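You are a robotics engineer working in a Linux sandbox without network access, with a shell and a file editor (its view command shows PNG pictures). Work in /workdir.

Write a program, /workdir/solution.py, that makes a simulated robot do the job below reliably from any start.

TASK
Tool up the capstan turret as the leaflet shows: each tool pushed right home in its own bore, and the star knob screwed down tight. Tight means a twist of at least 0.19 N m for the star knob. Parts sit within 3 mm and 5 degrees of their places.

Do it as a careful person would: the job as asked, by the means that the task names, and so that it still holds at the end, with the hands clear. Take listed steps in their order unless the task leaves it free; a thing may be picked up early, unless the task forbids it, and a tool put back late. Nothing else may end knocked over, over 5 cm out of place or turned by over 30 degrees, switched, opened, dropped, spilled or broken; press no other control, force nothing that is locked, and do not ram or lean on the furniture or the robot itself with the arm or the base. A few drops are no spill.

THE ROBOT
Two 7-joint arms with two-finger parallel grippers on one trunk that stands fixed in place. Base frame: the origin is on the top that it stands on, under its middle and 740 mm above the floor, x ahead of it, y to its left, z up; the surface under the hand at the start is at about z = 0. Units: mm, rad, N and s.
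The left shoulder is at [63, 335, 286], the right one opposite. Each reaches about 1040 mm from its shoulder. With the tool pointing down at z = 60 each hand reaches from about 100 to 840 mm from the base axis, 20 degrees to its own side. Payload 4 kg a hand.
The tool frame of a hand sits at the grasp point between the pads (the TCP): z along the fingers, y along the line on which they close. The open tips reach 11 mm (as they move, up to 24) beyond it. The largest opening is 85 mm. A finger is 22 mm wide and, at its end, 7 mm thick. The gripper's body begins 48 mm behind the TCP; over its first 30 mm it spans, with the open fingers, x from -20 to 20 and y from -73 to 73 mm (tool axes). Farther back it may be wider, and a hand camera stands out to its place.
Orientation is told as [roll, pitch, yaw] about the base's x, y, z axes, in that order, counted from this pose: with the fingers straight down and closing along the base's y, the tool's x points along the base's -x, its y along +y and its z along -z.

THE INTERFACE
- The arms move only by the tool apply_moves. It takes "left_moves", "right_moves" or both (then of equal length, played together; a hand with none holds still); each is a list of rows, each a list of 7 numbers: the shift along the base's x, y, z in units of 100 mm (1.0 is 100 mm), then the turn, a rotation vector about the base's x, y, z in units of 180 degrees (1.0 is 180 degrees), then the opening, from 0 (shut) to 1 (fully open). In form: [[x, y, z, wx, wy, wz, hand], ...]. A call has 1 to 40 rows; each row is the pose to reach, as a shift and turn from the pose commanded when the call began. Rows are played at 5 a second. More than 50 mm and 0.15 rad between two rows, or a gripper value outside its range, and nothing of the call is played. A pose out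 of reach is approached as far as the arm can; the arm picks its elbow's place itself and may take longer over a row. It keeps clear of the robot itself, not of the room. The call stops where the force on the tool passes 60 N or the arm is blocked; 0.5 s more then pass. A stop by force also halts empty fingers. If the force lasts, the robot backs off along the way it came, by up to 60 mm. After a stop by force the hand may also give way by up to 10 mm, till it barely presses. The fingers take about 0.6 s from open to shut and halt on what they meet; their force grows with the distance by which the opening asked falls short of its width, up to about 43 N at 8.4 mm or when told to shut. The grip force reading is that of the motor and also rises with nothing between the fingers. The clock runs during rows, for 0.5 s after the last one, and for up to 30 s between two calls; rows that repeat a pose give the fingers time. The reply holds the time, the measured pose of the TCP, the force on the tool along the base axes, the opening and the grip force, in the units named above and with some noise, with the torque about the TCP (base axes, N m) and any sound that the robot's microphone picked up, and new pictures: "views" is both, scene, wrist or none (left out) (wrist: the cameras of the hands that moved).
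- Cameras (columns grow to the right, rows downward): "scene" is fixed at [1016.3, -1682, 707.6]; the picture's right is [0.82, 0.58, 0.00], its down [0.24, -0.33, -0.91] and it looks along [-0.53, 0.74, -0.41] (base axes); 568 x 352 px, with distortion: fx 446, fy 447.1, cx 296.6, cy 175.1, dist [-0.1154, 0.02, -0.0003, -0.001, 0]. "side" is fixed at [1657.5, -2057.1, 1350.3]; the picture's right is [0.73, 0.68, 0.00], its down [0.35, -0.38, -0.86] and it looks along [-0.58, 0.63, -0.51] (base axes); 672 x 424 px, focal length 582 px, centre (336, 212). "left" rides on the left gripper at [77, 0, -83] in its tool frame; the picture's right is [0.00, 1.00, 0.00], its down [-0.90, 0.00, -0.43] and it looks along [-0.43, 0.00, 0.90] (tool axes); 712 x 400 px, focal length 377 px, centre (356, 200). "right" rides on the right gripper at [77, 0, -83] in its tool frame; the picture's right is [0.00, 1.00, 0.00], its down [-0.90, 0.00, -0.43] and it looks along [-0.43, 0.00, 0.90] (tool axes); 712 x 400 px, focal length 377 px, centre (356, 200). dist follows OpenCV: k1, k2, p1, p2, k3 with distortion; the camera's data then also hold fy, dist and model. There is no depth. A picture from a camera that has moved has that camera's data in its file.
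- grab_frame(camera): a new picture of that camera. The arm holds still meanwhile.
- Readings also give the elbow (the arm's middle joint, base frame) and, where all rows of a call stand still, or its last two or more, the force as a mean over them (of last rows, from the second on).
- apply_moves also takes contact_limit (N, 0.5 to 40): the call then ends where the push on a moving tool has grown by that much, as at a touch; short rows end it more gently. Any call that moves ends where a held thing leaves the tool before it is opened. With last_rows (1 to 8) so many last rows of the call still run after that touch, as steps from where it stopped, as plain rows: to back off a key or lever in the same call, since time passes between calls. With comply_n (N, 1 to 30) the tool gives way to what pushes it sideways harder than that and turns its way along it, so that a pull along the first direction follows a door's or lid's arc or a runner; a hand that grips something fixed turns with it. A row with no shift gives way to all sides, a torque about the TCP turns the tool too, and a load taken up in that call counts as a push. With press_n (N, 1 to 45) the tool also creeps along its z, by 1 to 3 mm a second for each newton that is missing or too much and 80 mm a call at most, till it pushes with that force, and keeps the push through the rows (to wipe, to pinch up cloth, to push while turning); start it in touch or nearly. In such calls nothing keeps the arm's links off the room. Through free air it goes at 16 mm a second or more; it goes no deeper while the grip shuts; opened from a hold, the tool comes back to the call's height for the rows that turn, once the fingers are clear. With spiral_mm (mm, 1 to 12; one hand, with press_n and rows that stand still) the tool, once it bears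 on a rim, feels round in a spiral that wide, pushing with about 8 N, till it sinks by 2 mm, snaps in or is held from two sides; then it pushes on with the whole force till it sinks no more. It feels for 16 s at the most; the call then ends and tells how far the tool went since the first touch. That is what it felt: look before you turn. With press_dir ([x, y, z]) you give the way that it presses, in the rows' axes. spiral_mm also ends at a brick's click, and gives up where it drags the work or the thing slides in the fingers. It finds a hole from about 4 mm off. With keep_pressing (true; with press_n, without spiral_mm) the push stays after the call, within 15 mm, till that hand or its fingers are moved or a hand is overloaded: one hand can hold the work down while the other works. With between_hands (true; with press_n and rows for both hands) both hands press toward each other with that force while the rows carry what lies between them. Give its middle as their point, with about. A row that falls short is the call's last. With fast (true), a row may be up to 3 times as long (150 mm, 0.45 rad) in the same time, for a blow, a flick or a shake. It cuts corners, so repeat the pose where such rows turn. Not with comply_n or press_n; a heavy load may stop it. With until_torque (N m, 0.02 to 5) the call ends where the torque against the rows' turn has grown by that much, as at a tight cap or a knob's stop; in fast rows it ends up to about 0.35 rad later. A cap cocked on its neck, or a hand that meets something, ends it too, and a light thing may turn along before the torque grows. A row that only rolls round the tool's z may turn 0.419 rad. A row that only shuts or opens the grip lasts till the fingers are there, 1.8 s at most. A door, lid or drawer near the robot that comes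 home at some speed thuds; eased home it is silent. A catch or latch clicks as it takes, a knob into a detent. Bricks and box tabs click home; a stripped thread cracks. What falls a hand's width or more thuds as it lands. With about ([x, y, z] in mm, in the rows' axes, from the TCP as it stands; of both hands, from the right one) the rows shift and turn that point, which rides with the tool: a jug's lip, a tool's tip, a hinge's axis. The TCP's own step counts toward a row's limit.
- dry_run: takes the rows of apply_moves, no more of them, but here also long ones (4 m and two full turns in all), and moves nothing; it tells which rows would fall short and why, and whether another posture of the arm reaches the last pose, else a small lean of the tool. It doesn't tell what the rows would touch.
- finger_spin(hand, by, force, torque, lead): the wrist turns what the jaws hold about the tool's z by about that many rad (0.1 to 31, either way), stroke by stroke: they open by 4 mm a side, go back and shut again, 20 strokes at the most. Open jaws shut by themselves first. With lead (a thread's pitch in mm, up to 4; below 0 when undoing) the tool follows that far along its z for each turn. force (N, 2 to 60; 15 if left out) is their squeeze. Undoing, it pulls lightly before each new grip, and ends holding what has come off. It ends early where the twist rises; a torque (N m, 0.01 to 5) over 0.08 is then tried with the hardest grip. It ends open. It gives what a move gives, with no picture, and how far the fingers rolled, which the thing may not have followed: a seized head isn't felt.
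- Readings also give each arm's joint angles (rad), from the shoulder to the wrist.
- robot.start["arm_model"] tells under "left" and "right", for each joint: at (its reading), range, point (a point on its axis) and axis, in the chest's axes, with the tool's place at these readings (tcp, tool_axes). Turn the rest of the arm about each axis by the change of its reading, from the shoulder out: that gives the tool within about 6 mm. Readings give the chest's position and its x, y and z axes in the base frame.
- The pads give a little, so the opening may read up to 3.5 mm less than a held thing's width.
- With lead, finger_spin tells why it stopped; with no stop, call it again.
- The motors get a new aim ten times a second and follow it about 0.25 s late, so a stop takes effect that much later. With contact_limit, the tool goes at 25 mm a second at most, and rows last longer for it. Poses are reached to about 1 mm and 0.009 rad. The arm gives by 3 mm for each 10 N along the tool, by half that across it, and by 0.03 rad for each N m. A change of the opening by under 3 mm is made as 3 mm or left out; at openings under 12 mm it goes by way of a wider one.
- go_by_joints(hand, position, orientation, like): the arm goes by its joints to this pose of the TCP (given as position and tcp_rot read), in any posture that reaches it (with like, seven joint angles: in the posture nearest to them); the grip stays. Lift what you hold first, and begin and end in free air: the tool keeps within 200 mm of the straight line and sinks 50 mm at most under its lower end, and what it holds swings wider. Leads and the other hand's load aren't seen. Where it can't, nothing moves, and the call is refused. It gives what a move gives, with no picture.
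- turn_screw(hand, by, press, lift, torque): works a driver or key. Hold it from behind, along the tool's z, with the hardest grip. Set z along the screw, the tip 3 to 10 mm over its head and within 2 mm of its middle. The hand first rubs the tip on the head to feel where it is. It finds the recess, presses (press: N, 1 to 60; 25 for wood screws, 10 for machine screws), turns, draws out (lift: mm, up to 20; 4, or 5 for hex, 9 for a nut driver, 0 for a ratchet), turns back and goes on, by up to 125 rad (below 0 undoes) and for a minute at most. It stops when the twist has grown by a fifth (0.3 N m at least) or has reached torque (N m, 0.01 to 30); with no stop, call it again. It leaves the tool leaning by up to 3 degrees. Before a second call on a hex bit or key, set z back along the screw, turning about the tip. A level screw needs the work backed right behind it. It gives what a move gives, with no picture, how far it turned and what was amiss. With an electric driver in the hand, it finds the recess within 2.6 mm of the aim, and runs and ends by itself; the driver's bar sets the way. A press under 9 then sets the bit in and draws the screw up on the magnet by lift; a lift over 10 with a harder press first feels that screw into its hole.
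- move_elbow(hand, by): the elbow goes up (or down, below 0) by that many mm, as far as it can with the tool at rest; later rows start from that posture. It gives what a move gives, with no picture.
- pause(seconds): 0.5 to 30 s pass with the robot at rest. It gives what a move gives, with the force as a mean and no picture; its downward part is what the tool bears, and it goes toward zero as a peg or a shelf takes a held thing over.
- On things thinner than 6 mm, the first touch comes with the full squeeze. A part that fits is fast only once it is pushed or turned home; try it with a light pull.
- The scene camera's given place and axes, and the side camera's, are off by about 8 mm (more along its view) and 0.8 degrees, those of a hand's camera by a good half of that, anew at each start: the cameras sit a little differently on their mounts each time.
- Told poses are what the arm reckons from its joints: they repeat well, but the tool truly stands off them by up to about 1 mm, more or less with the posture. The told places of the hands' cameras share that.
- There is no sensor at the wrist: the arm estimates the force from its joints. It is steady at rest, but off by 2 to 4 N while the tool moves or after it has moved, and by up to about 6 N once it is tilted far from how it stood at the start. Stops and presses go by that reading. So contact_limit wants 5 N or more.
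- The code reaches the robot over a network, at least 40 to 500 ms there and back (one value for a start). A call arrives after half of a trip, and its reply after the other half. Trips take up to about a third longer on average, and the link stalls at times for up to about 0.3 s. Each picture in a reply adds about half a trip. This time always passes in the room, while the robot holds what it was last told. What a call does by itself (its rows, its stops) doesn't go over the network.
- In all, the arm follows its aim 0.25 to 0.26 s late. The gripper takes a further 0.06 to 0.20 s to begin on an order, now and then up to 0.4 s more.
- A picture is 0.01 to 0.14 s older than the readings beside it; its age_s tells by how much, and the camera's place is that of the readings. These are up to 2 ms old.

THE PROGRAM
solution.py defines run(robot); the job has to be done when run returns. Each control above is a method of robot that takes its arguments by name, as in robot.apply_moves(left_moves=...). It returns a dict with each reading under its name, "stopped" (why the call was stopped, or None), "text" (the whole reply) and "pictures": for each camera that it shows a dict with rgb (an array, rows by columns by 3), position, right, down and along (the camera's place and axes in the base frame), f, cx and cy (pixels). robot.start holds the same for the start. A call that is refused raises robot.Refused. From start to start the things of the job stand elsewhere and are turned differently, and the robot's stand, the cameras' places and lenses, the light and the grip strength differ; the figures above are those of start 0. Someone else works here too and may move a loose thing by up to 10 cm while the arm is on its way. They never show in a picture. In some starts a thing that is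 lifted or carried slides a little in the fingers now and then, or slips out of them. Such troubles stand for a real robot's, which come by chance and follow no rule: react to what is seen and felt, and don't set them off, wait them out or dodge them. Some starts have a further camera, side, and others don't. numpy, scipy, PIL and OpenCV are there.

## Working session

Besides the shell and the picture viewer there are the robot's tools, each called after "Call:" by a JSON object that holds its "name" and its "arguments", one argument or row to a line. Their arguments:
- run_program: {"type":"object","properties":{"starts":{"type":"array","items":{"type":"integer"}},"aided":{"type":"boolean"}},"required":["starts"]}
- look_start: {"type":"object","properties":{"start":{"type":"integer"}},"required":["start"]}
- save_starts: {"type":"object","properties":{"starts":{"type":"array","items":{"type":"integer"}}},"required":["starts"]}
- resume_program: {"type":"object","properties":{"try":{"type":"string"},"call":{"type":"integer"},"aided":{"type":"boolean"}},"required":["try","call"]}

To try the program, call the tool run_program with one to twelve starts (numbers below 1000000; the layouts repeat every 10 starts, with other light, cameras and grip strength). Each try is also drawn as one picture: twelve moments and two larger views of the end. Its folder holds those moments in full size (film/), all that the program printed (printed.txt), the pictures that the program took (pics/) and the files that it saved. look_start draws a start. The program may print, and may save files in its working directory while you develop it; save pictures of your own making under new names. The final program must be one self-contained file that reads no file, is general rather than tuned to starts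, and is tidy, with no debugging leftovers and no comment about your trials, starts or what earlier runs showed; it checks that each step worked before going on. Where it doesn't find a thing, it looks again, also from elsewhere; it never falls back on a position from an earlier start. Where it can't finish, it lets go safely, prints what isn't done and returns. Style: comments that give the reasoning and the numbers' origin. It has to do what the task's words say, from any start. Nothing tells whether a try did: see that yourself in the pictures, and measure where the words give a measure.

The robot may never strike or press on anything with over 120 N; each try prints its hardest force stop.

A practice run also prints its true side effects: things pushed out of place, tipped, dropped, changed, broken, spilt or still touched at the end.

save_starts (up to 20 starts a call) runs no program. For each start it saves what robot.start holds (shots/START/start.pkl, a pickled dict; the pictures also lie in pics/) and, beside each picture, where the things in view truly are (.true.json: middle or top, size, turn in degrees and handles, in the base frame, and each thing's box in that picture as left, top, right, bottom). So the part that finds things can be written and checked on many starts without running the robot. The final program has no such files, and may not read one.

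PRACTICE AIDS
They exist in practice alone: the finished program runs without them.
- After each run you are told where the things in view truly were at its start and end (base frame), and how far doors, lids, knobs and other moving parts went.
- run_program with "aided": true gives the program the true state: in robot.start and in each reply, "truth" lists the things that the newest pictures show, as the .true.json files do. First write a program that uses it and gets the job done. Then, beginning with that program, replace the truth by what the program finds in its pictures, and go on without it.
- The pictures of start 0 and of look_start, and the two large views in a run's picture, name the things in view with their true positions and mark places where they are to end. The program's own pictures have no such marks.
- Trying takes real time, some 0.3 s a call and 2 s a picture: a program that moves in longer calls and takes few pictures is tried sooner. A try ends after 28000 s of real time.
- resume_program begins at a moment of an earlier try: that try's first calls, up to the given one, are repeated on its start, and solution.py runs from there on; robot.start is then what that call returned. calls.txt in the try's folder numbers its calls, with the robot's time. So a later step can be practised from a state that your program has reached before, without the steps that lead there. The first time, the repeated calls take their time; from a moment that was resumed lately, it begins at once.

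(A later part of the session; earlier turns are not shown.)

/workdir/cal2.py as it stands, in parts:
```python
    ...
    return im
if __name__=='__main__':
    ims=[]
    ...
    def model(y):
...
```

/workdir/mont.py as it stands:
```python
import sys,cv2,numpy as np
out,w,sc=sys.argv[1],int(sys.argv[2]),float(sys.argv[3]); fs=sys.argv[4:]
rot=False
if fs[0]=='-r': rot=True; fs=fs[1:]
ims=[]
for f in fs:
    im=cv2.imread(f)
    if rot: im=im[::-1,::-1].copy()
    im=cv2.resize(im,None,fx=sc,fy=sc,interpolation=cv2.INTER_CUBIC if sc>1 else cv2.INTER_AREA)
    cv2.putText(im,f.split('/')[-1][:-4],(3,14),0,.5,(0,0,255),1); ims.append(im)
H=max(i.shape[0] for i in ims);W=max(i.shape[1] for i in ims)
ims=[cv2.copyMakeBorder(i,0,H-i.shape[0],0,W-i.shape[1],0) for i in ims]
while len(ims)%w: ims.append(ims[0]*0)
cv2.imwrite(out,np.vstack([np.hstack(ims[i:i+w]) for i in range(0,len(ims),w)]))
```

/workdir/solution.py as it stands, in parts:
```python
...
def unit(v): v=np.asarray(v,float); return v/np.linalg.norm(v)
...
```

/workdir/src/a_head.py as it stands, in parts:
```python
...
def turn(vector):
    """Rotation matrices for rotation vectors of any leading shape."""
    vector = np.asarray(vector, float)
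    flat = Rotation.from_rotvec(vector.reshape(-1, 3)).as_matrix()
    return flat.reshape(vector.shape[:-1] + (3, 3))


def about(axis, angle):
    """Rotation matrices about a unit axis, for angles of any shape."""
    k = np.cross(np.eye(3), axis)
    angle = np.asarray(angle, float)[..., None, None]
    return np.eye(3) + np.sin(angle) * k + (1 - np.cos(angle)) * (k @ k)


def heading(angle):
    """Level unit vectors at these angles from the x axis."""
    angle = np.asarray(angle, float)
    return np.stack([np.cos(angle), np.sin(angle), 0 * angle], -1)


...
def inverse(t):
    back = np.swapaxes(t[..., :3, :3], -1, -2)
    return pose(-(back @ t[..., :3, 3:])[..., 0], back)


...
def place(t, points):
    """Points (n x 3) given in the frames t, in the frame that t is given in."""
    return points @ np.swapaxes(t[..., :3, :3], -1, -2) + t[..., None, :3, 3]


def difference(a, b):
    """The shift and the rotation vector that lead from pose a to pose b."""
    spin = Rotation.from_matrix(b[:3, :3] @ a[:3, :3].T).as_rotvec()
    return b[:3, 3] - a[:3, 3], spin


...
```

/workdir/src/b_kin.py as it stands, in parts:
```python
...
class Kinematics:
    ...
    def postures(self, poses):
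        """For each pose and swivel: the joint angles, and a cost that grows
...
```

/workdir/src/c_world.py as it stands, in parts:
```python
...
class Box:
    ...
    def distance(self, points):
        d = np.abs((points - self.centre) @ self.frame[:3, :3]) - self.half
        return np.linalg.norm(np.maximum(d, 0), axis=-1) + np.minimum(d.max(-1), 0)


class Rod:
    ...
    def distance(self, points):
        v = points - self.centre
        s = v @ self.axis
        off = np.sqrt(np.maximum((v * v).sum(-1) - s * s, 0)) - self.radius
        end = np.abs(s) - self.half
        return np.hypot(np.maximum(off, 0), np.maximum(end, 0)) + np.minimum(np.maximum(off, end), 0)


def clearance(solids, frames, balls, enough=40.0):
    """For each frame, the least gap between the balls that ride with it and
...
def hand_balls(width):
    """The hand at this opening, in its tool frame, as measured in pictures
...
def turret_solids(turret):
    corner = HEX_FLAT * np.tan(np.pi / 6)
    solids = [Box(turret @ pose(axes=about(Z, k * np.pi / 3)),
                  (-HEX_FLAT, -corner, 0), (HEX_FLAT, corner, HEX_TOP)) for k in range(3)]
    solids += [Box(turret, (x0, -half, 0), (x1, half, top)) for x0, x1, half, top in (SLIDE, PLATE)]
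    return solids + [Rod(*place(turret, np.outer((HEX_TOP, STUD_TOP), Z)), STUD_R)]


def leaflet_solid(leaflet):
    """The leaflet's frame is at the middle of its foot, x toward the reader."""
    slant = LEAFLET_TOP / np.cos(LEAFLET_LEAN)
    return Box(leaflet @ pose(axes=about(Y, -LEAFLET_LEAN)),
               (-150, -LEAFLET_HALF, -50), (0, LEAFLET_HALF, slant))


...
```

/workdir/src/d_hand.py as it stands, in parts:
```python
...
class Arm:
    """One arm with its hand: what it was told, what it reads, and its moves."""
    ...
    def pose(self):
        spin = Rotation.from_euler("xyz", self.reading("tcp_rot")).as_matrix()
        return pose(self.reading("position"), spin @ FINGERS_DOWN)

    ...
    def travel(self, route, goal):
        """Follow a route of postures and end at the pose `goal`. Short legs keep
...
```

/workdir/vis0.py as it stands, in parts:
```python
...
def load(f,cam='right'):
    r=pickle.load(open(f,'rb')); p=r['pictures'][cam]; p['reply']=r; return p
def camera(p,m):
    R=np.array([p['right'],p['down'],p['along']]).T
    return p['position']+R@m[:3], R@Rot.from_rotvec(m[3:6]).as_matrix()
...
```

View /workdir/tmp/m.png

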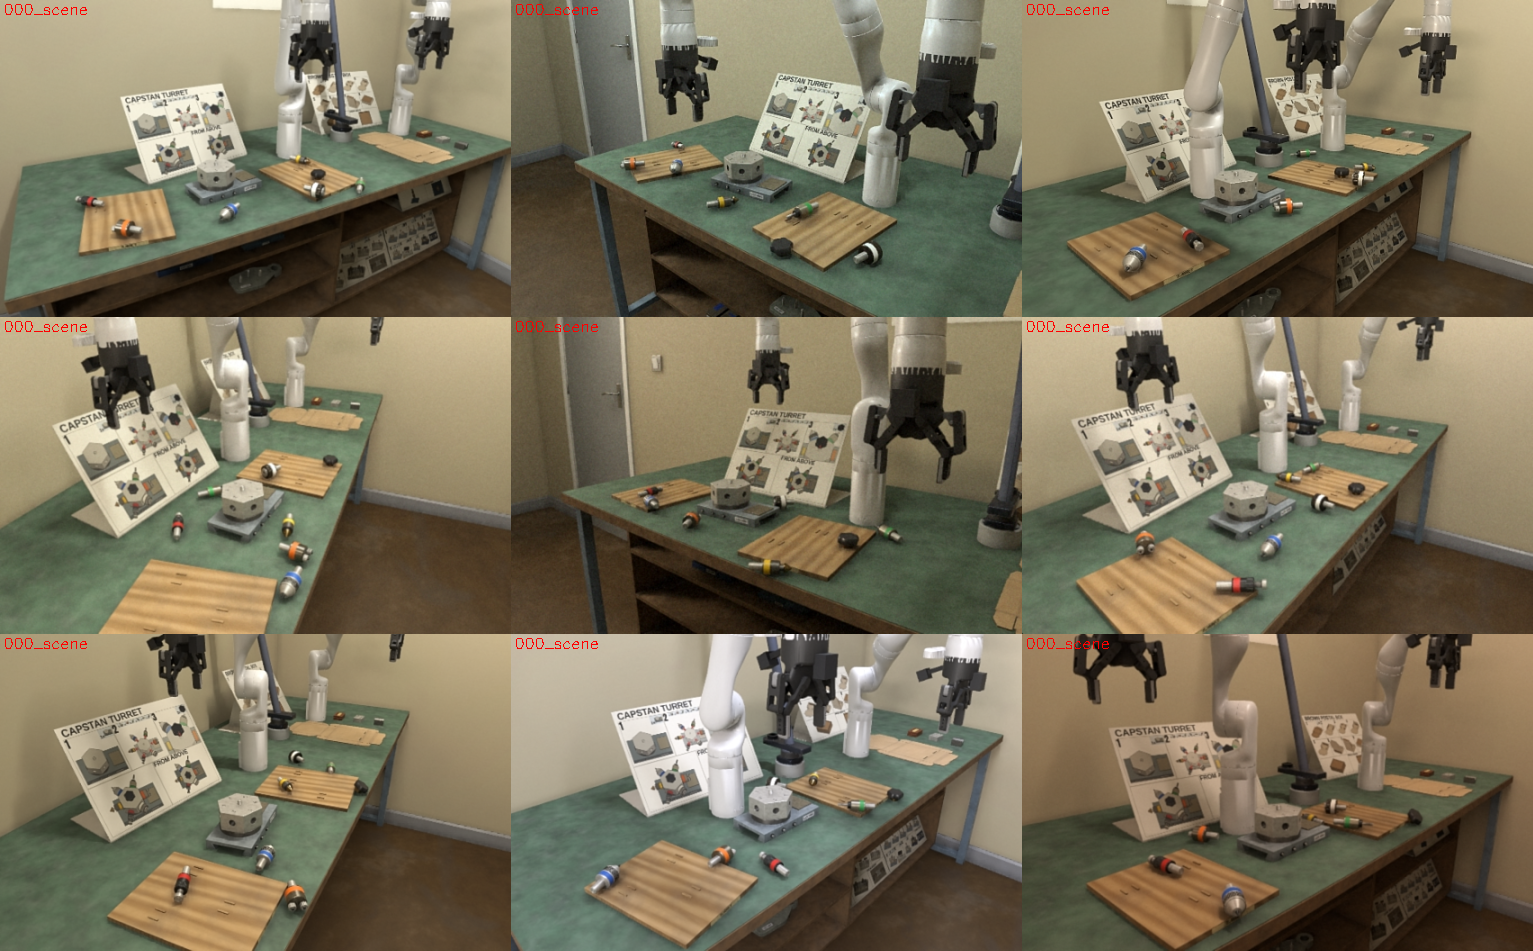

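```bash
cd /workdir && python -c "
import pickle,numpy as np
for s in range(20):
    st=pickle.load(open(f'shots/{s}/start.pkl','rb')); p=st['pictures']['right']
    print(s,p['rgb'].shape,p['f'],p['cx'],p['cy'],[k for k in p if k not in ('rgb','f','cx','cy','position','right','down','along')],p['right'])
print(st['arm_model']['right']['range'])
r=pickle.load(open('runs/003_start0/t00.pkl','rb')); print(r['truth'][:3]); print({k:v for k,v in r['pictures']['right'].items() if k!='rgb'})
"; cat ex5.py | head -50; head -c 1500 runs/006_start0/calls.txt
```

```text
0 (400, 712, 3) 376.7 356.0 200.0 ['age_s'] [-5.e-04  1.e+00 -5.e-04]
1 (400, 712, 3) 376.7 356.0 200.0 ['age_s'] [-7.e-04  1.e+00 -3.e-04]
2 (400, 712, 3) 376.7 356.0 200.0 ['age_s'] [-0.0011  1.     -0.001 ]
3 (400, 712, 3) 376.7 356.0 200.0 ['age_s'] [8.e-04 1.e+00 3.e-04]
4 (400, 712, 3) 376.7 356.0 200.0 ['age_s'] [-2.e-04  1.e+00  4.e-04]
5 (400, 712, 3) 376.7 356.0 200.0 ['age_s'] [ 2.0e-04  1.0e+00 -2.5e-03]
6 (400, 712, 3) 376.7 356.0 200.0 ['age_s'] [ 6.0e-04  1.0e+00 -1.4e-03]
7 (400, 712, 3) 376.7 356.0 200.0 ['age_s'] [ 0.0011  1.     -0.0019]
8 (400, 712, 3) 376.7 356.0 200.0 ['age_s'] [-3.e-04  1.e+00 -1.e-03]
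9 (400, 712, 3) 376.7 356.0 200.0 ['age_s'] [-0.001   1.      0.0013]
10 (400, 712, 3) 376.7 356.0 200.0 ['age_s'] [-1.9e-03  1.0e+00  6.0e-04]
11 (400, 712, 3) 376.7 356.0 200.0 ['age_s'] [6.e-04 1.e+00 7.e-04]
12 (400, 712, 3) 376.7 356.0 200.0 ['age_s'] [3.e-04 1.e+00 1.e-03]
13 (400, 712, 3) 376.7 356.0 200.0 ['age_s'] [ 0.0033  1.     -0.0011]
14 (400, 712, 3) 376.7 356.0 200.0 ['age_s'] [-5.e-04  1.e+00 -4.e-04]
15 (400, 712, 3) 376.7 356.0 200.0 ['age_s'] [-5.e-04  1.e+00  8.e-04]
16 (400, 712, 3) 376.7 356.0 200.0 ['age_s'] [-6.e-04  1.e+00 -4.e-04]
17 (400, 712, 3) 376.7 356.0 200.0 ['age_s'] [-5.e-04  1.e+00  0.e+00]
18 (400, 712, 3) 376.7 356.0 200.0 ['age_s'] [6.e-04 1.e+00 7.e-04]
19 (400, 712, 3) 376.7 356.0 200.0 ['age_s'] [1.3e-03 1.0e+00 2.0e-04]
[[-3.05433, 3.05433], [-2.19911, 2.19911], [-3.05433, 3.05433], [0.03491, 2.53073], [-3.05433, 3.05433], [-2.04204, 2.04204], [-3.05433, 3.05433]]
[{'name': 'capstan turret', 'centre': [222.0, -639.0, 49.0], 'size': [210.0, 116.0, 98.0], 'yaw': 81.0, 'tilt': 0, 'foot_top_z': [0.0, 98.0]}, {'name': 'stock stop', 'centre': [416.0, -785.0, 13.0], 'size': [90.0, 26.0, 26.0], 'yaw': -76.0, 'tilt': 0, 'foot_top_z': [0.0, 26.0]}, {'name': 'countersink', 'centre': [346.0, -641.0, 14.0], 'size': [86.0, 27.0, 27.0], 'yaw': -60.0, 'tilt': 0, 'foot_top_z': [0.0, 27.0]}]
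{'position': array([ 121.5, -674.5,  277.5]), 'right': array([-2.e-04,  1.e+00,  0.e+00]), 'down': array([9.021e-01, 2.000e-04, 4.314e-01]), 'along': array([ 4.314e-01,  1.000e-04, -9.021e-01]), 'f': 376.7, 'cx': 356.0, 'cy': 200.0, 'age_s': 0.037}
def run(robot):
    h=C(robot); a='right'
    T={t['name']:t for t in robot.start['truth']}
    # photograph the right hand and the mast with the left camera
    h.go(a,[400,-400,250],down(0)); 
    p,R=cam_pose(np.array([400,-80,340.]),[400,-400,340],up=(0,0,-1))
    try: h.joints('left',p,R)
    except Exception as e: print(e)
    h.sync('left'); h.pic('left','g0')
    h.go(a,[400,-400,250],down(np.pi/2)); h.pic('left','g1')
    h.go(a,[400,-400,250],down(np.pi/2),g=0.3);h.pic('left','g2')
    h.go(a,[400,-400,250],down(0));h.pic('left','g3')
    h.joints('left',[450,450,330],down(0),like=[-0.3,0.4,0,1.5,0,1.2,1.3]); h.sync('left')
    t=T['star knob']; y=np.radians(t['yaw']); c=np.array(t['centre']); R=down(np.radians(30))
    p=np.array([c[0],c[1],38+6.]); h.go(a,p+[0,0,80],R,g=0.8); h.pic(a,'k0'); h.go(a,p,R,step=20); h.go(a,p,R,g=0); h.pic(a,'k1')
    h.go(a,p+[0,0,200],R); 
    p2,R2=cam_pose(np.array([392,-150,200.]),[392,-335,230],up=(0,0,-1))
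    try:
        h.joints('left',p2,R2); h.sync('left'); h.pic('left','k2')
    except Exception as e: print(e)
    h.truth('star knob')
    c=np.array([218.3,-664,0]); R=down(np.radians(-60))
    h.go(a,c+[0,0,244],R); h.go(a,c+[0,0,140],R,hold=2); h.pic(a,'k3'); h.truth('star knob')
    for z in (132,130,128,126,124,122,120,118):
        r=h.go(a,c+[0,0,z],R,step=2,hold=2); h.truth('star knob')
        if r[a+'_contact_force'][2]>5: break
    for k in range(4):
        h.last=r=robot.finger_spin(hand=a,by=25,force=20,torque=0.3,lead=1.75); print(r['text'].split('truth')[0]); h.sync(a); h.truth('star knob','capstan turret')
        if r['stopped'] or 'twist' in r['text']: break
    h.pic(a,'k4')
1 3.3 s apply_moves
2 14.5 s go_by_joints
3 14.6 s grab_frame
4 18.6 s apply_moves
5 18.6 s grab_frame
6 19.9 s apply_moves
7 19.9 s grab_frame
8 23.1 s apply_moves
9 23.2 s grab_frame
10 35.0 s go_by_joints
11 36.8 s apply_moves
12 36.8 s grab_frame
13 38.3 s apply_moves
14 39.8 s apply_moves
15 39.8 s grab_frame
16 41.6 s apply_moves
17 50.6 s go_by_joints
18 50.6 s grab_frame
19 50.8 s grab_frame
20 54.2 s apply_moves
21 55.8 s apply_moves
22 55.8 s grab_frame
23 55.9 s grab_frame
24 57.7 s apply_moves
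25 57.8 s grab_frame
26 59.0 s apply_moves
27 59.1 s grab_frame
28 60.3 s apply_moves
29 60.4 s grab_frame
30 120.8 s finger_spin
31 120.9 s grab_frame
32 181.7 s finger_spin
33 181.8 s grab_frame
34 233.5 s finger_spin
35 233.5 s grab_frame
36 233.7 s grab_frame
```

```bash
cd /workdir && python mont.py tmp/m.png 3 0.75 runs/003_start0/{t00,t05,t10,drill0,knurling1,die2,star0,tap1}.png runs/004_start0/p2.png
```

```text
(no output)
```

View /workdir/tmp/m.png

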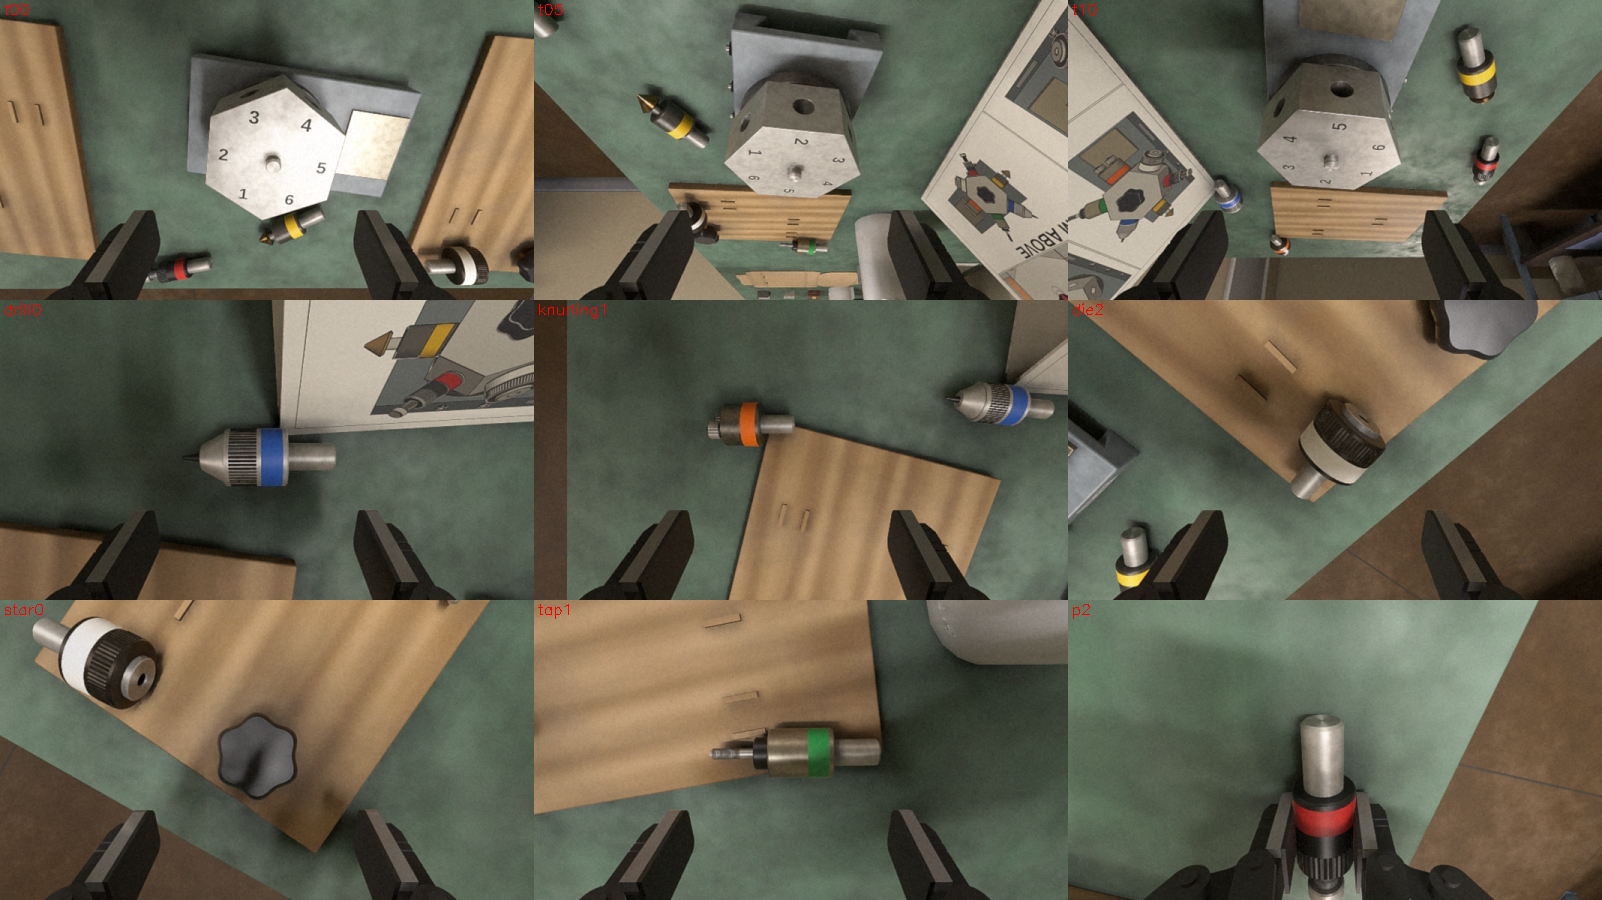

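```bash
cd /workdir && cat > src/e_camera.py <<'E'
# ------------------------------------------------------------------- pictures

class Camera:
    """The hand's camera. It sits some mm off its told place, anew at each
    start; `mount` is that shift and turn, in the camera's own axes."""

    def __init__(self, data):
        self.f, self.centre = data["f"], np.array([data["cx"], data["cy"]]) - 0.5
        self.size = np.array(data["rgb"].shape[1::-1])
        self.mount = np.zeros(6)

    def frame(self, told, mount=None):
        mount = self.mount if mount is None else mount
        return told @ pose(mount[:3], turn(mount[3:]))

    def pixels(self, local):
        return local[..., :2] / np.maximum(local[..., 2:], 1) * self.f + self.centre

    def shows(self, pixels, border=4):
        """Inside the picture, and not where the open fingers reach into its lowest third."""
        u, v = np.moveaxis(pixels / self.size, -1, 0)
        inside = ((pixels > border) & (pixels < self.size - border)).all(-1)
        return inside & ((v < 0.67) | (np.abs(u - 0.5) < 0.11))


def in_sight(eyes, points, solids):
    """Whether the lines from the eyes to the points pass all the solids."""
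    eyes, points = np.broadcast_arrays(eyes, points)
    free = np.ones(eyes.shape[:-1], bool)
    for share in (0.06, 0.12, 0.2, 0.3, 0.4, 0.5, 0.62, 0.75):
        on_line = points + share * (eyes - points)
        for solid in solids:
            free &= solid.distance(on_line) > 0
    return free


def hand_leans(angle):
    """Orientations of a hand that points about down, in all yaws."""
    leans = turn(np.array([0 * X, X, -X, Y, -Y]) * angle)
    return (about(Z, np.arange(12) * np.pi / 6)[:, None] @ FINGERS_DOWN @ leans).reshape(-1, 3, 3)


def vantages(camera, target, distance):
    """Hand poses that have the target well in the picture, from all sides."""
    ring = heading(np.arange(8) * np.pi / 4)
    sides = unit(np.vstack([Z, Z + 0.27 * ring, Z + 0.58 * ring, Z + ring]))
    axes = hand_leans(0.35)
    hands = pose(target + distance * sides[:, None] - axes @ LENS[:3, 3], axes).reshape(-1, 4, 4)
    u, v = (camera.pixels(place(inverse(hands @ LENS), target[None])[:, 0]) / camera.size).T
    return hands[(np.abs(u - 0.5) < 0.3) & (np.abs(v - 0.38) < 0.13)]


def lookouts():
    """Hand poses for an overview, higher than the leaflet."""
    spots = np.stack(np.meshgrid([200, 330, 460], np.arange(-950, 1, 135), 330), -1).reshape(-1, 1, 3)
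    return pose(spots, about(Z, np.arange(8) * np.pi / 4) @ FINGERS_DOWN).reshape(-1, 4, 4)


# The part of the bench that the right hand reaches, in cells.
CELLS = np.stack(np.meshgrid(np.arange(20, 500, 42), np.arange(-1140, 220, 42), 20), -1).reshape(-1, 3)


E
sed -i '/self.mount = np.zeros(6)  # how the camera/d' src/d_hand.py
cat > build.py <<'E'
import sys,glob
parts=[open(f).read() for f in sorted(glob.glob('/workdir/src/[a-z]_*.py'))]
extra=[open(f).read() for f in sys.argv[1:]]
open('/workdir/solution.py','w').write((''.join(parts)+'\n\n'.join(extra)).rstrip()+'\n')
E
cat > dev_collect.py <<'E'
import pickle,time
class Col:
    def __init__(s,robot):
        s.robot=robot; s.arm=Arm(robot,'right'); s.left=Arm(robot,'left'); s.camera=Camera(robot.start['pictures']['right']); s.n=0
        s.T={t['name']:t for t in robot.start['truth']}; s.extra=[]
    def solids(s): return [BENCH,*TRUNK,*s.left.solids(),*s.extra]
    def go(s,hands,cost):
        arm=s.arm; q,c=arm.model.postures(hands); balls=hand_balls(85)
        gap=clearance(s.solids()+[arm.column],hands,balls)
        c=c+np.where(gap>25,cost,np.inf)[:,None]+0.25*np.abs((q-arm.joints)*[1,1,1,1,1,1,.4]).sum(-1)
        for i in np.argsort(c,axis=None)[:40]:
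            k,j=np.unravel_index(i,c.shape)
            if not np.isfinite(c[k,j]): break
            route=arm.route(q[k,j],s.solids(),balls)
            if route:
                t0=arm.reply['time_s']; arm.travel(route,hands[k])
                print('travel',len(route),'dt %.1f'%(arm.reply['time_s']-t0),'dq',np.round(arm.joints-q[k,j],2),'miss',np.round(difference(arm.pose,hands[k])[0],1),np.round(difference(arm.pose,hands[k])[1],3))
                return k
        print('no way')
    def pic(s,tag):
        r=s.robot.grab_frame(camera='right'); p=dict(r['pictures']['right']); p['truth']=r['truth']; p['hand']=s.arm.pose; p['q']=s.arm.joints
        for t in r['truth']: s.T[t['name']]=t
        pickle.dump(p,open('%02d_%s.pkl'%(s.n,tag),'wb')); s.n+=1
def run(robot):
    c=Col(robot); arm=c.arm
    park=pose([450,450,330],FINGERS_DOWN); q,cost=c.left.model.postures(park)
    c.left.travel(c.left.route(q[cost.argmin()],[BENCH,*TRUNK,*arm.solids()],hand_balls(85)),park)
    hands=lookouts(); hands=hands[np.isfinite(arm.model.postures(hands)[1].min(-1))]
    eyes=hands@LENS; local=place(inverse(eyes),CELLS)
    seen=c.camera.shows(c.camera.pixels(local),30)&(np.linalg.norm(local,axis=-1)<560)&in_sight(eyes[:,None,:3,3],CELLS,[arm.column,*TRUNK[:3]])
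    want=seen.any(0)*1.; print(len(hands),want.mean())
    for i in range(12):
        gain=seen@want
        if gain.max()<3: break
        k=c.go(hands,-6*gain/gain.max()); c.pic('survey'); print('gain',gain[k],gain.max()); want[seen[k]]=0
    t=c.T['capstan turret']; yaw=np.radians(t['yaw']); turret=pose(np.array(t['centre'])*[1,1,0]-25*heading(yaw),about(Z,yaw))
    c.extra=turret_solids(turret)+[Box(pose(),(-600,-2000,0),(480,2000,55))]
    if 'turret leaflet' in c.T:
        t=c.T['turret leaflet']; yaw=np.radians(t['yaw'])-np.pi/2; print(t)
        c.extra.append(leaflet_solid(pose(np.array(t['centre'])*[1,1,0]+t['size'][1]/2*heading(yaw),about(Z,yaw))))
    for name in ['capstan turret',*TOOLS,KNOB]:
        big=name=='capstan turret'; target=turret[:3,3]+70*Z if big else np.array(c.T[name]['centre'])
        hands=vantages(c.camera,target,210 if big else 190); eyes=(hands@LENS)[:,:3,3]
        ok=in_sight(eyes,target+18*Z*big,[arm.column,*TRUNK,*c.extra[-1:]*(len(c.extra)>7)]); hands,eyes=hands[ok],eyes[ok]; sides=unit(eyes-target); cost=2*(1-sides[:,2])
        for i in range(4 if big else 2):
            k=c.go(hands,cost)
            if k is None: break
            c.pic(name.split()[0]); cost=cost+6*np.clip(1-np.linalg.norm(sides-sides[k],axis=1)/0.8,0,1)
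            if big: cost=cost+4*np.clip(hands[:,:3,0]@hands[k,:3,0],0,1)
E
python build.py dev_collect.py && python -c "import solution"
```

```text
(no output)
```

Call:
{"name": "run_program", "arguments": {
  "starts": [3],
  "aided": true
}}

```text
start 3: the program crashed; ended at 165 s after 67 calls; force stops 0; side effects: none; picture: runs/008_start3/film.png
truly, at the start (base frame, mm): capstan turret middle [200.0, -330.0, 49.0], turned 91.0 degrees; stock stop middle [286.0, -570.0, 25.0], turned -17.0 degrees; countersink middle [314.0, 126.0, 16.0], turned 62.0 degrees; drill chuck middle [277.0, -696.0, 29.0], turned -52.0 degrees; tap holder middle [45.0, 141.0, 15.0], turned -122.0 degrees; knurling head middle [323.0, -297.0, 19.0], turned -128.0 degrees; die holder middle [386.0, -23.0, 33.0], turned -157.0 degrees; star knob middle [297.0, 4.0, 25.0], turned 26.0 degrees; turret parts board middle [237.0, -8.0, 8.0], turned 93.0 degrees
truly, at the end (base frame, mm): capstan turret middle [200.0, -330.0, 49.0], turned 91.0 degrees; stock stop middle [286.0, -570.0, 25.0], turned -17.0 degrees; countersink middle [314.0, 126.0, 16.0], turned 62.0 degrees; drill chuck middle [277.0, -696.0, 29.0], turned -52.0 degrees; tap holder middle [45.0, 141.0, 15.0], turned -122.0 degrees; knurling head middle [323.0, -297.0, 19.0], turned -128.0 degrees; die holder middle [386.0, -23.0, 33.0], turned -157.0 degrees; star knob middle [297.0, 4.0, 25.0], turned 26.0 degrees; turret parts board middle [237.0, -8.0, 8.0], turned 93.0 degrees; brown postal box left lid wing middle [38.0, 429.0, 2.0], turned to 0.0 degrees (shut 90.0, open 0.0); brown postal box left back ear middle [127.0, 420.0, 2.0], turned to 0.0 degrees (shut 90.0, open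 0.0); brown postal box inner wall middle [352.0, 520.0, 2.0], turned to 0.0 degrees (shut 90.0, open 0.0); brown postal box wall top middle [330.0, 520.0, 2.0], turned to 0.0 degrees (shut 90.0, open 0.0); brown postal box left front ear middle [308.0, 420.0, 2.0], turned to 0.0 degrees (shut 90.0, open 0.0); brown postal box front wall middle [307.0, 520.0, 2.0], turned to -0.0 degrees (shut 90.0, open 0.0); brown postal box left side middle [217.0, 419.0, 2.0], turned to 0.0 degrees (shut 90.0, open 0.0)
truly, parts that move: brown postal box left front ear turns from 90 (shut) to 0 (open) degrees: 0 at the start, 0 to 0 on the way, 0 at the end; brown postal box inner wall turns from 90 (shut) to 0 (open) degrees: 0 at the start, 0 to 0 on the way, 0 at the end; brown postal box wall top turns from 90 (shut) to 0 (open) degrees: 0 at the start, 0 to 0 on the way, 0 at the end; brown postal box front wall turns from 90 (shut) to 0 (open) degrees: -0 at the start, -0 to -0 on the way, -0 at the end; brown postal box right front ear turns from 90 (shut) to 0 (open) degrees: 0 at the start, 0 to 0 on the way, 0 at the end; brown postal box left side turns from 90 (shut) to 0 (open) degrees: 0 at the start, 0 to 0 on the way, 0 at the end; brown postal box right side turns from 90 (shut) to 0 (open) degrees: 0 at the start, 0 to 0 on the way, 0 at the end; brown postal box left back ear turns from 90 (shut) to 0 (open) degrees: 0 at the start, 0 to 0 on the way, 0 at the end
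.01  0.   -0.  ] miss [0.1 0.4 0.2] [-0.003  0.003 -0.004]
gain 72.0 82.0
travel 1 dt 13.7 dq [ 0.02  0.01  0.06 -0.   -0.03  0.01  0.02] miss [ 0.   0.6 -0.3] [ 0.002 -0.003 -0.   ]
gain 33.0 33.0
travel 1 dt 7.9 dq [-0.01  0.   -0.02  0.    0.01 -0.   -0.01] miss [0.2 0.  0.1] [ 0.001  0.004 -0.002]
gain 33.0 33.0
travel 1 dt 5.7 dq [ 0.02 -0.    0.02  0.   -0.01 -0.    0.01] miss [0.5 0.4 0.1] [-0.002  0.002 -0.   ]
gain 13.0 13.0
travel 1 dt 7.2 dq [-0.01 -0.   -0.02 -0.    0.01 -0.   -0.  ] miss [-0.1  0.1 -0.2] [0. 0. 0.]
gain 9.0 11.0
travel 1 dt 12.6 dq [-0.1   0.01 -0.12 -0.01  0.01  0.01 -0.01] miss [ 0.1 -0.5 -0.3] [ 0.004 -0.001 -0.006]
gain 5.0 5.0
travel 1 dt 4.5 dq [ 0.11 -0.    0.12  0.   -0.01  0.    0.01] miss [ 0.3  0.1 -0.3] [ 0.002 -0.001 -0.   ]
travel 1 dt 6.0 dq [-0.01 -0.   -0.01  0.    0.    0.   -0.  ] miss [0.2 0.1 0.1] [ 0.001 -0.001 -0.001]
travel 1 dt 9.0 dq [ 0.04 -0.    0.05  0.   -0.01  0.    0.02] miss [-0.3 -0.2  0.3] [ 0.     0.002 -0.002]
travel 1 dt 4.2 dq [ 0.01 -0.    0.01  0.   -0.   -0.   -0.  ] miss [-0.3 -0.3 -0.3] [ 0.003  0.001 -0.002]
travel 1 dt 2.1 dq [ 0.03 -0.    0.04  0.   -0.02 -0.    0.03] miss [-0.1  0.7  0.4] [ 0.001  0.005 -0.001]
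travel 1 dt 3.3 dq [-0.01 -0.   -0.01  0.    0.   -0.   -0.  ] miss [-0.1  0.2  0.3] [ 0.     0.004 -0.002]
travel 2 dt 7.5 dq [ 0.01  0.    0.01 -0.   -0.01  0.    0.02] miss [ 0.2 -0.   0.4] [ 0.004 -0.001 -0.004]
travel 2 dt 10.9 dq [-0.01  0.   -0.02 -0.01  0.02  0.01 -0.02] miss [ 0.1 -0.1  0.5] [ 0.005 -0.001  0.001]
travel 1 dt 7.9 dq [ 0.   -0.    0.01 -0.   -0.01 -0.    0.02] miss [ 0.5  0.7 -0. ] [-0.001 -0.002 -0.004]
travel 1 dt 5.5 dq [-0.01 -0.   -0.01 -0.    0.    0.   -0.01] miss [-0.1  0.3 -0.2] [0.001 0.002 0.003]
travel 1 dt 10.2 dq [-0.01 -0.   -0.02  0.    0.02 -0.   -0.02] miss [0.5 0.5 0.3] [ 0.     0.001 -0.001]
Traceback (most recent call last):
  File "solution.py", line 586, in run
    k=c.go(hands,cost)
  File "solution.py", line 556, in go
    t0=arm.reply['time_s']; arm.travel(route,hands[k])
                            ~~~~~~~~~~^^^^^^^^^^^^^^^^
  File "solution.py", line 474, in travel
    raise Trouble(f"the arm finds no way ({refusal})") from None
<run_path>.Trouble: the arm finds no way (it found no way there; nothing moved)
```

```bash
cd /workdir && cat runs/008_start3/printed.txt | cut -c1-150 | head -8; ls runs/008_start3 runs/008_start3/pics | tr '\n' ' '; tail -5 runs/008_start3/calls.txt; cat > pmont.py <<'E'
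import sys,pickle,cv2,numpy as np
def mont(ims,out,w,sc,names=None):
    ims=[cv2.resize(i,None,fx=sc,fy=sc,interpolation=cv2.INTER_CUBIC if sc>1 else cv2.INTER_AREA) for i in ims]
    H=max(i.shape[0] for i in ims);W=max(i.shape[1] for i in ims)
    ims=[cv2.copyMakeBorder(i,0,H-i.shape[0],0,W-i.shape[1],0) for i in ims]
    for i,n in zip(ims,names or []): cv2.putText(i,n,(3,12),0,.42,(255,0,0),1)
    while len(ims)%w: ims.append(ims[0]*0)
    cv2.imwrite(out,np.vstack([np.hstack(ims[i:i+w]) for i in range(0,len(ims),w)])[...,::-1])
if __name__=='__main__':
    fs=sys.argv[4:]
    mont([pickle.load(open(f,'rb'))['rgb'] for f in fs],sys.argv[1],int(sys.argv[2]),float(sys.argv[3]),[f.split('start')[-1][:-4] for f in fs])
E
python pmont.py tmp/m.png 4 0.55 runs/008_start3/*.pkl
```

```text
175 0.9924242424242424
travel 1 dt 28.4 dq [-0.   -0.01 -0.01  0.    0.01 -0.01 -0.01] miss [-0.2  0.2  0.3] [-0.     0.004 -0.002]
gain 126.0 126.0
travel 1 dt 6.7 dq [-0.08 -0.03 -0.12 -0.    0.03 -0.01 -0.05] miss [ 0.1 -0.1  0.1] [ 0.003 -0.     0.001]
gain 99.0 99.0
travel 1 dt 11.3 dq [-0.02 -0.   -0.02 -0.    0.01  0.   -0.  ] miss [0.1 0.4 0.2] [-0.003  0.003 -0.004]
gain 72.0 82.0
travel 1 dt 13.7 dq [ 0.02  0.01  0.06 -0.   -0.03  0.01  0.02] miss [ 0.   0.6 -0.3] [ 0.002 -0.003 -0.   ]
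runs/008_start3: 00_survey.pkl 01_survey.pkl 02_survey.pkl 03_survey.pkl 04_survey.pkl 05_survey.pkl 06_survey.pkl 07_survey.pkl 08_capstan.pkl 09_capstan.pkl 10_capstan.pkl 11_capstan.pkl 12_stock.pkl 13_stock.pkl 14_countersink.pkl 15_countersink.pkl 16_drill.pkl 17_drill.pkl 18_tap.pkl calls.txt film film.png pics printed.txt solution.py  runs/008_start3/pics: 000_left.json 000_left.png 000_right.json 000_right.png 000_scene.json 000_scene.png 000_side.json 000_side.png 009_right.json 009_right.png 014_right.json 014_right.png 021_right.json 021_right.png 026_right.json 026_right.png 031_right.json 031_right.png 035_right.json 035_right.png 038_right.json 038_right.png 045_right.json 045_right.png 048_right.json 048_right.png 051_right.json 051_right.png 056_right.json 056_right.png 060_right.json 060_right.png 062_right.json 062_right.png 064_right.json 064_right.png 070_right.json 070_right.png 074_right.json 074_right.png 079_right.json 079_right.png 082_right.json 082_right.png 088_right.json 088_right.png 62 157.1 s go_by_joints
63 159.6 s go_by_joints
64 162.1 s go_by_joints
65 164.6 s go_by_joints
66 164.6 s grab_frame
```

View /workdir/tmp/m.png

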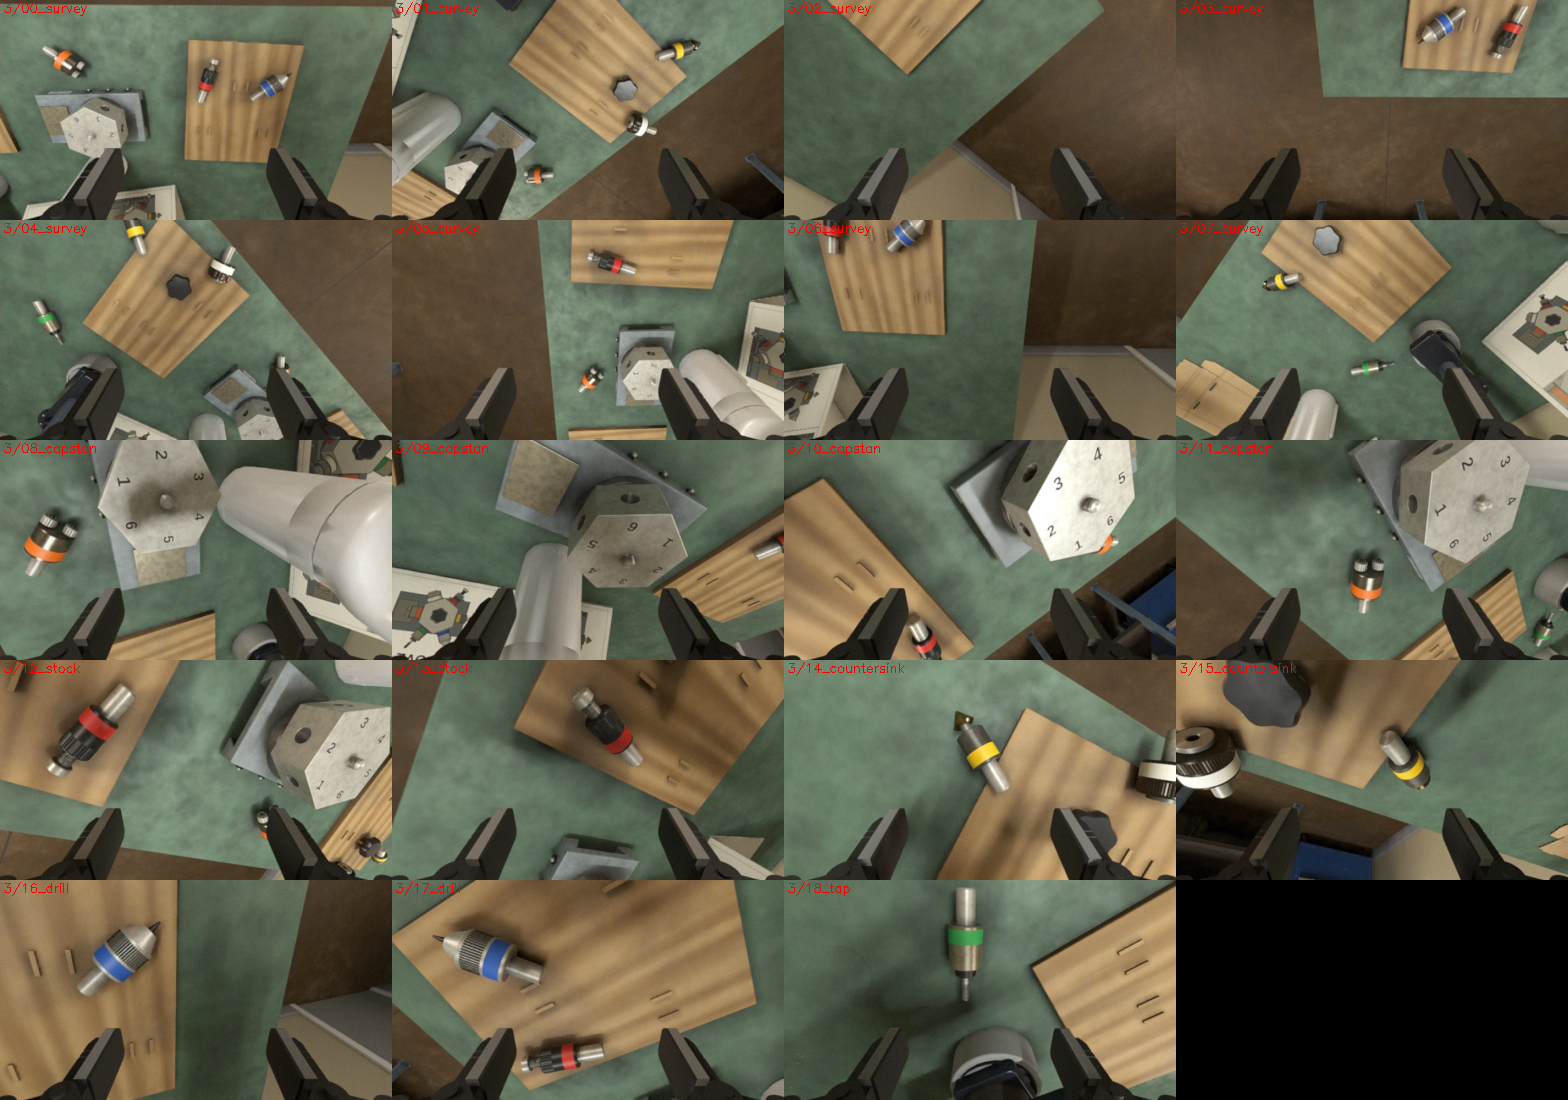

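```bash
cd /workdir && python - <<'E'
s=open('dev_collect.py').read()
s=s.replace("t0=arm.reply['time_s']; arm.travel(route,hands[k])","t0=arm.reply['time_s']\n                try: arm.travel(route,hands[k])\n                except Trouble as e: print(e,hands[k].round(2).tolist(),q[k,j].round(2).tolist()); continue")
s=s.replace("import pickle,time","import pickle,time\nLOG=open('log.txt','w')\ndef print(*a): LOG.write(' '.join(str(x) for x in a)+'\\n'); LOG.flush()")
s=s.replace("(np.linalg.norm(local,axis=-1)<560)","(np.linalg.norm(local,axis=-1)<600)")
open('dev_collect.py','w').write(s)
E
python build.py dev_collect.py
```

```text
(no output)
```

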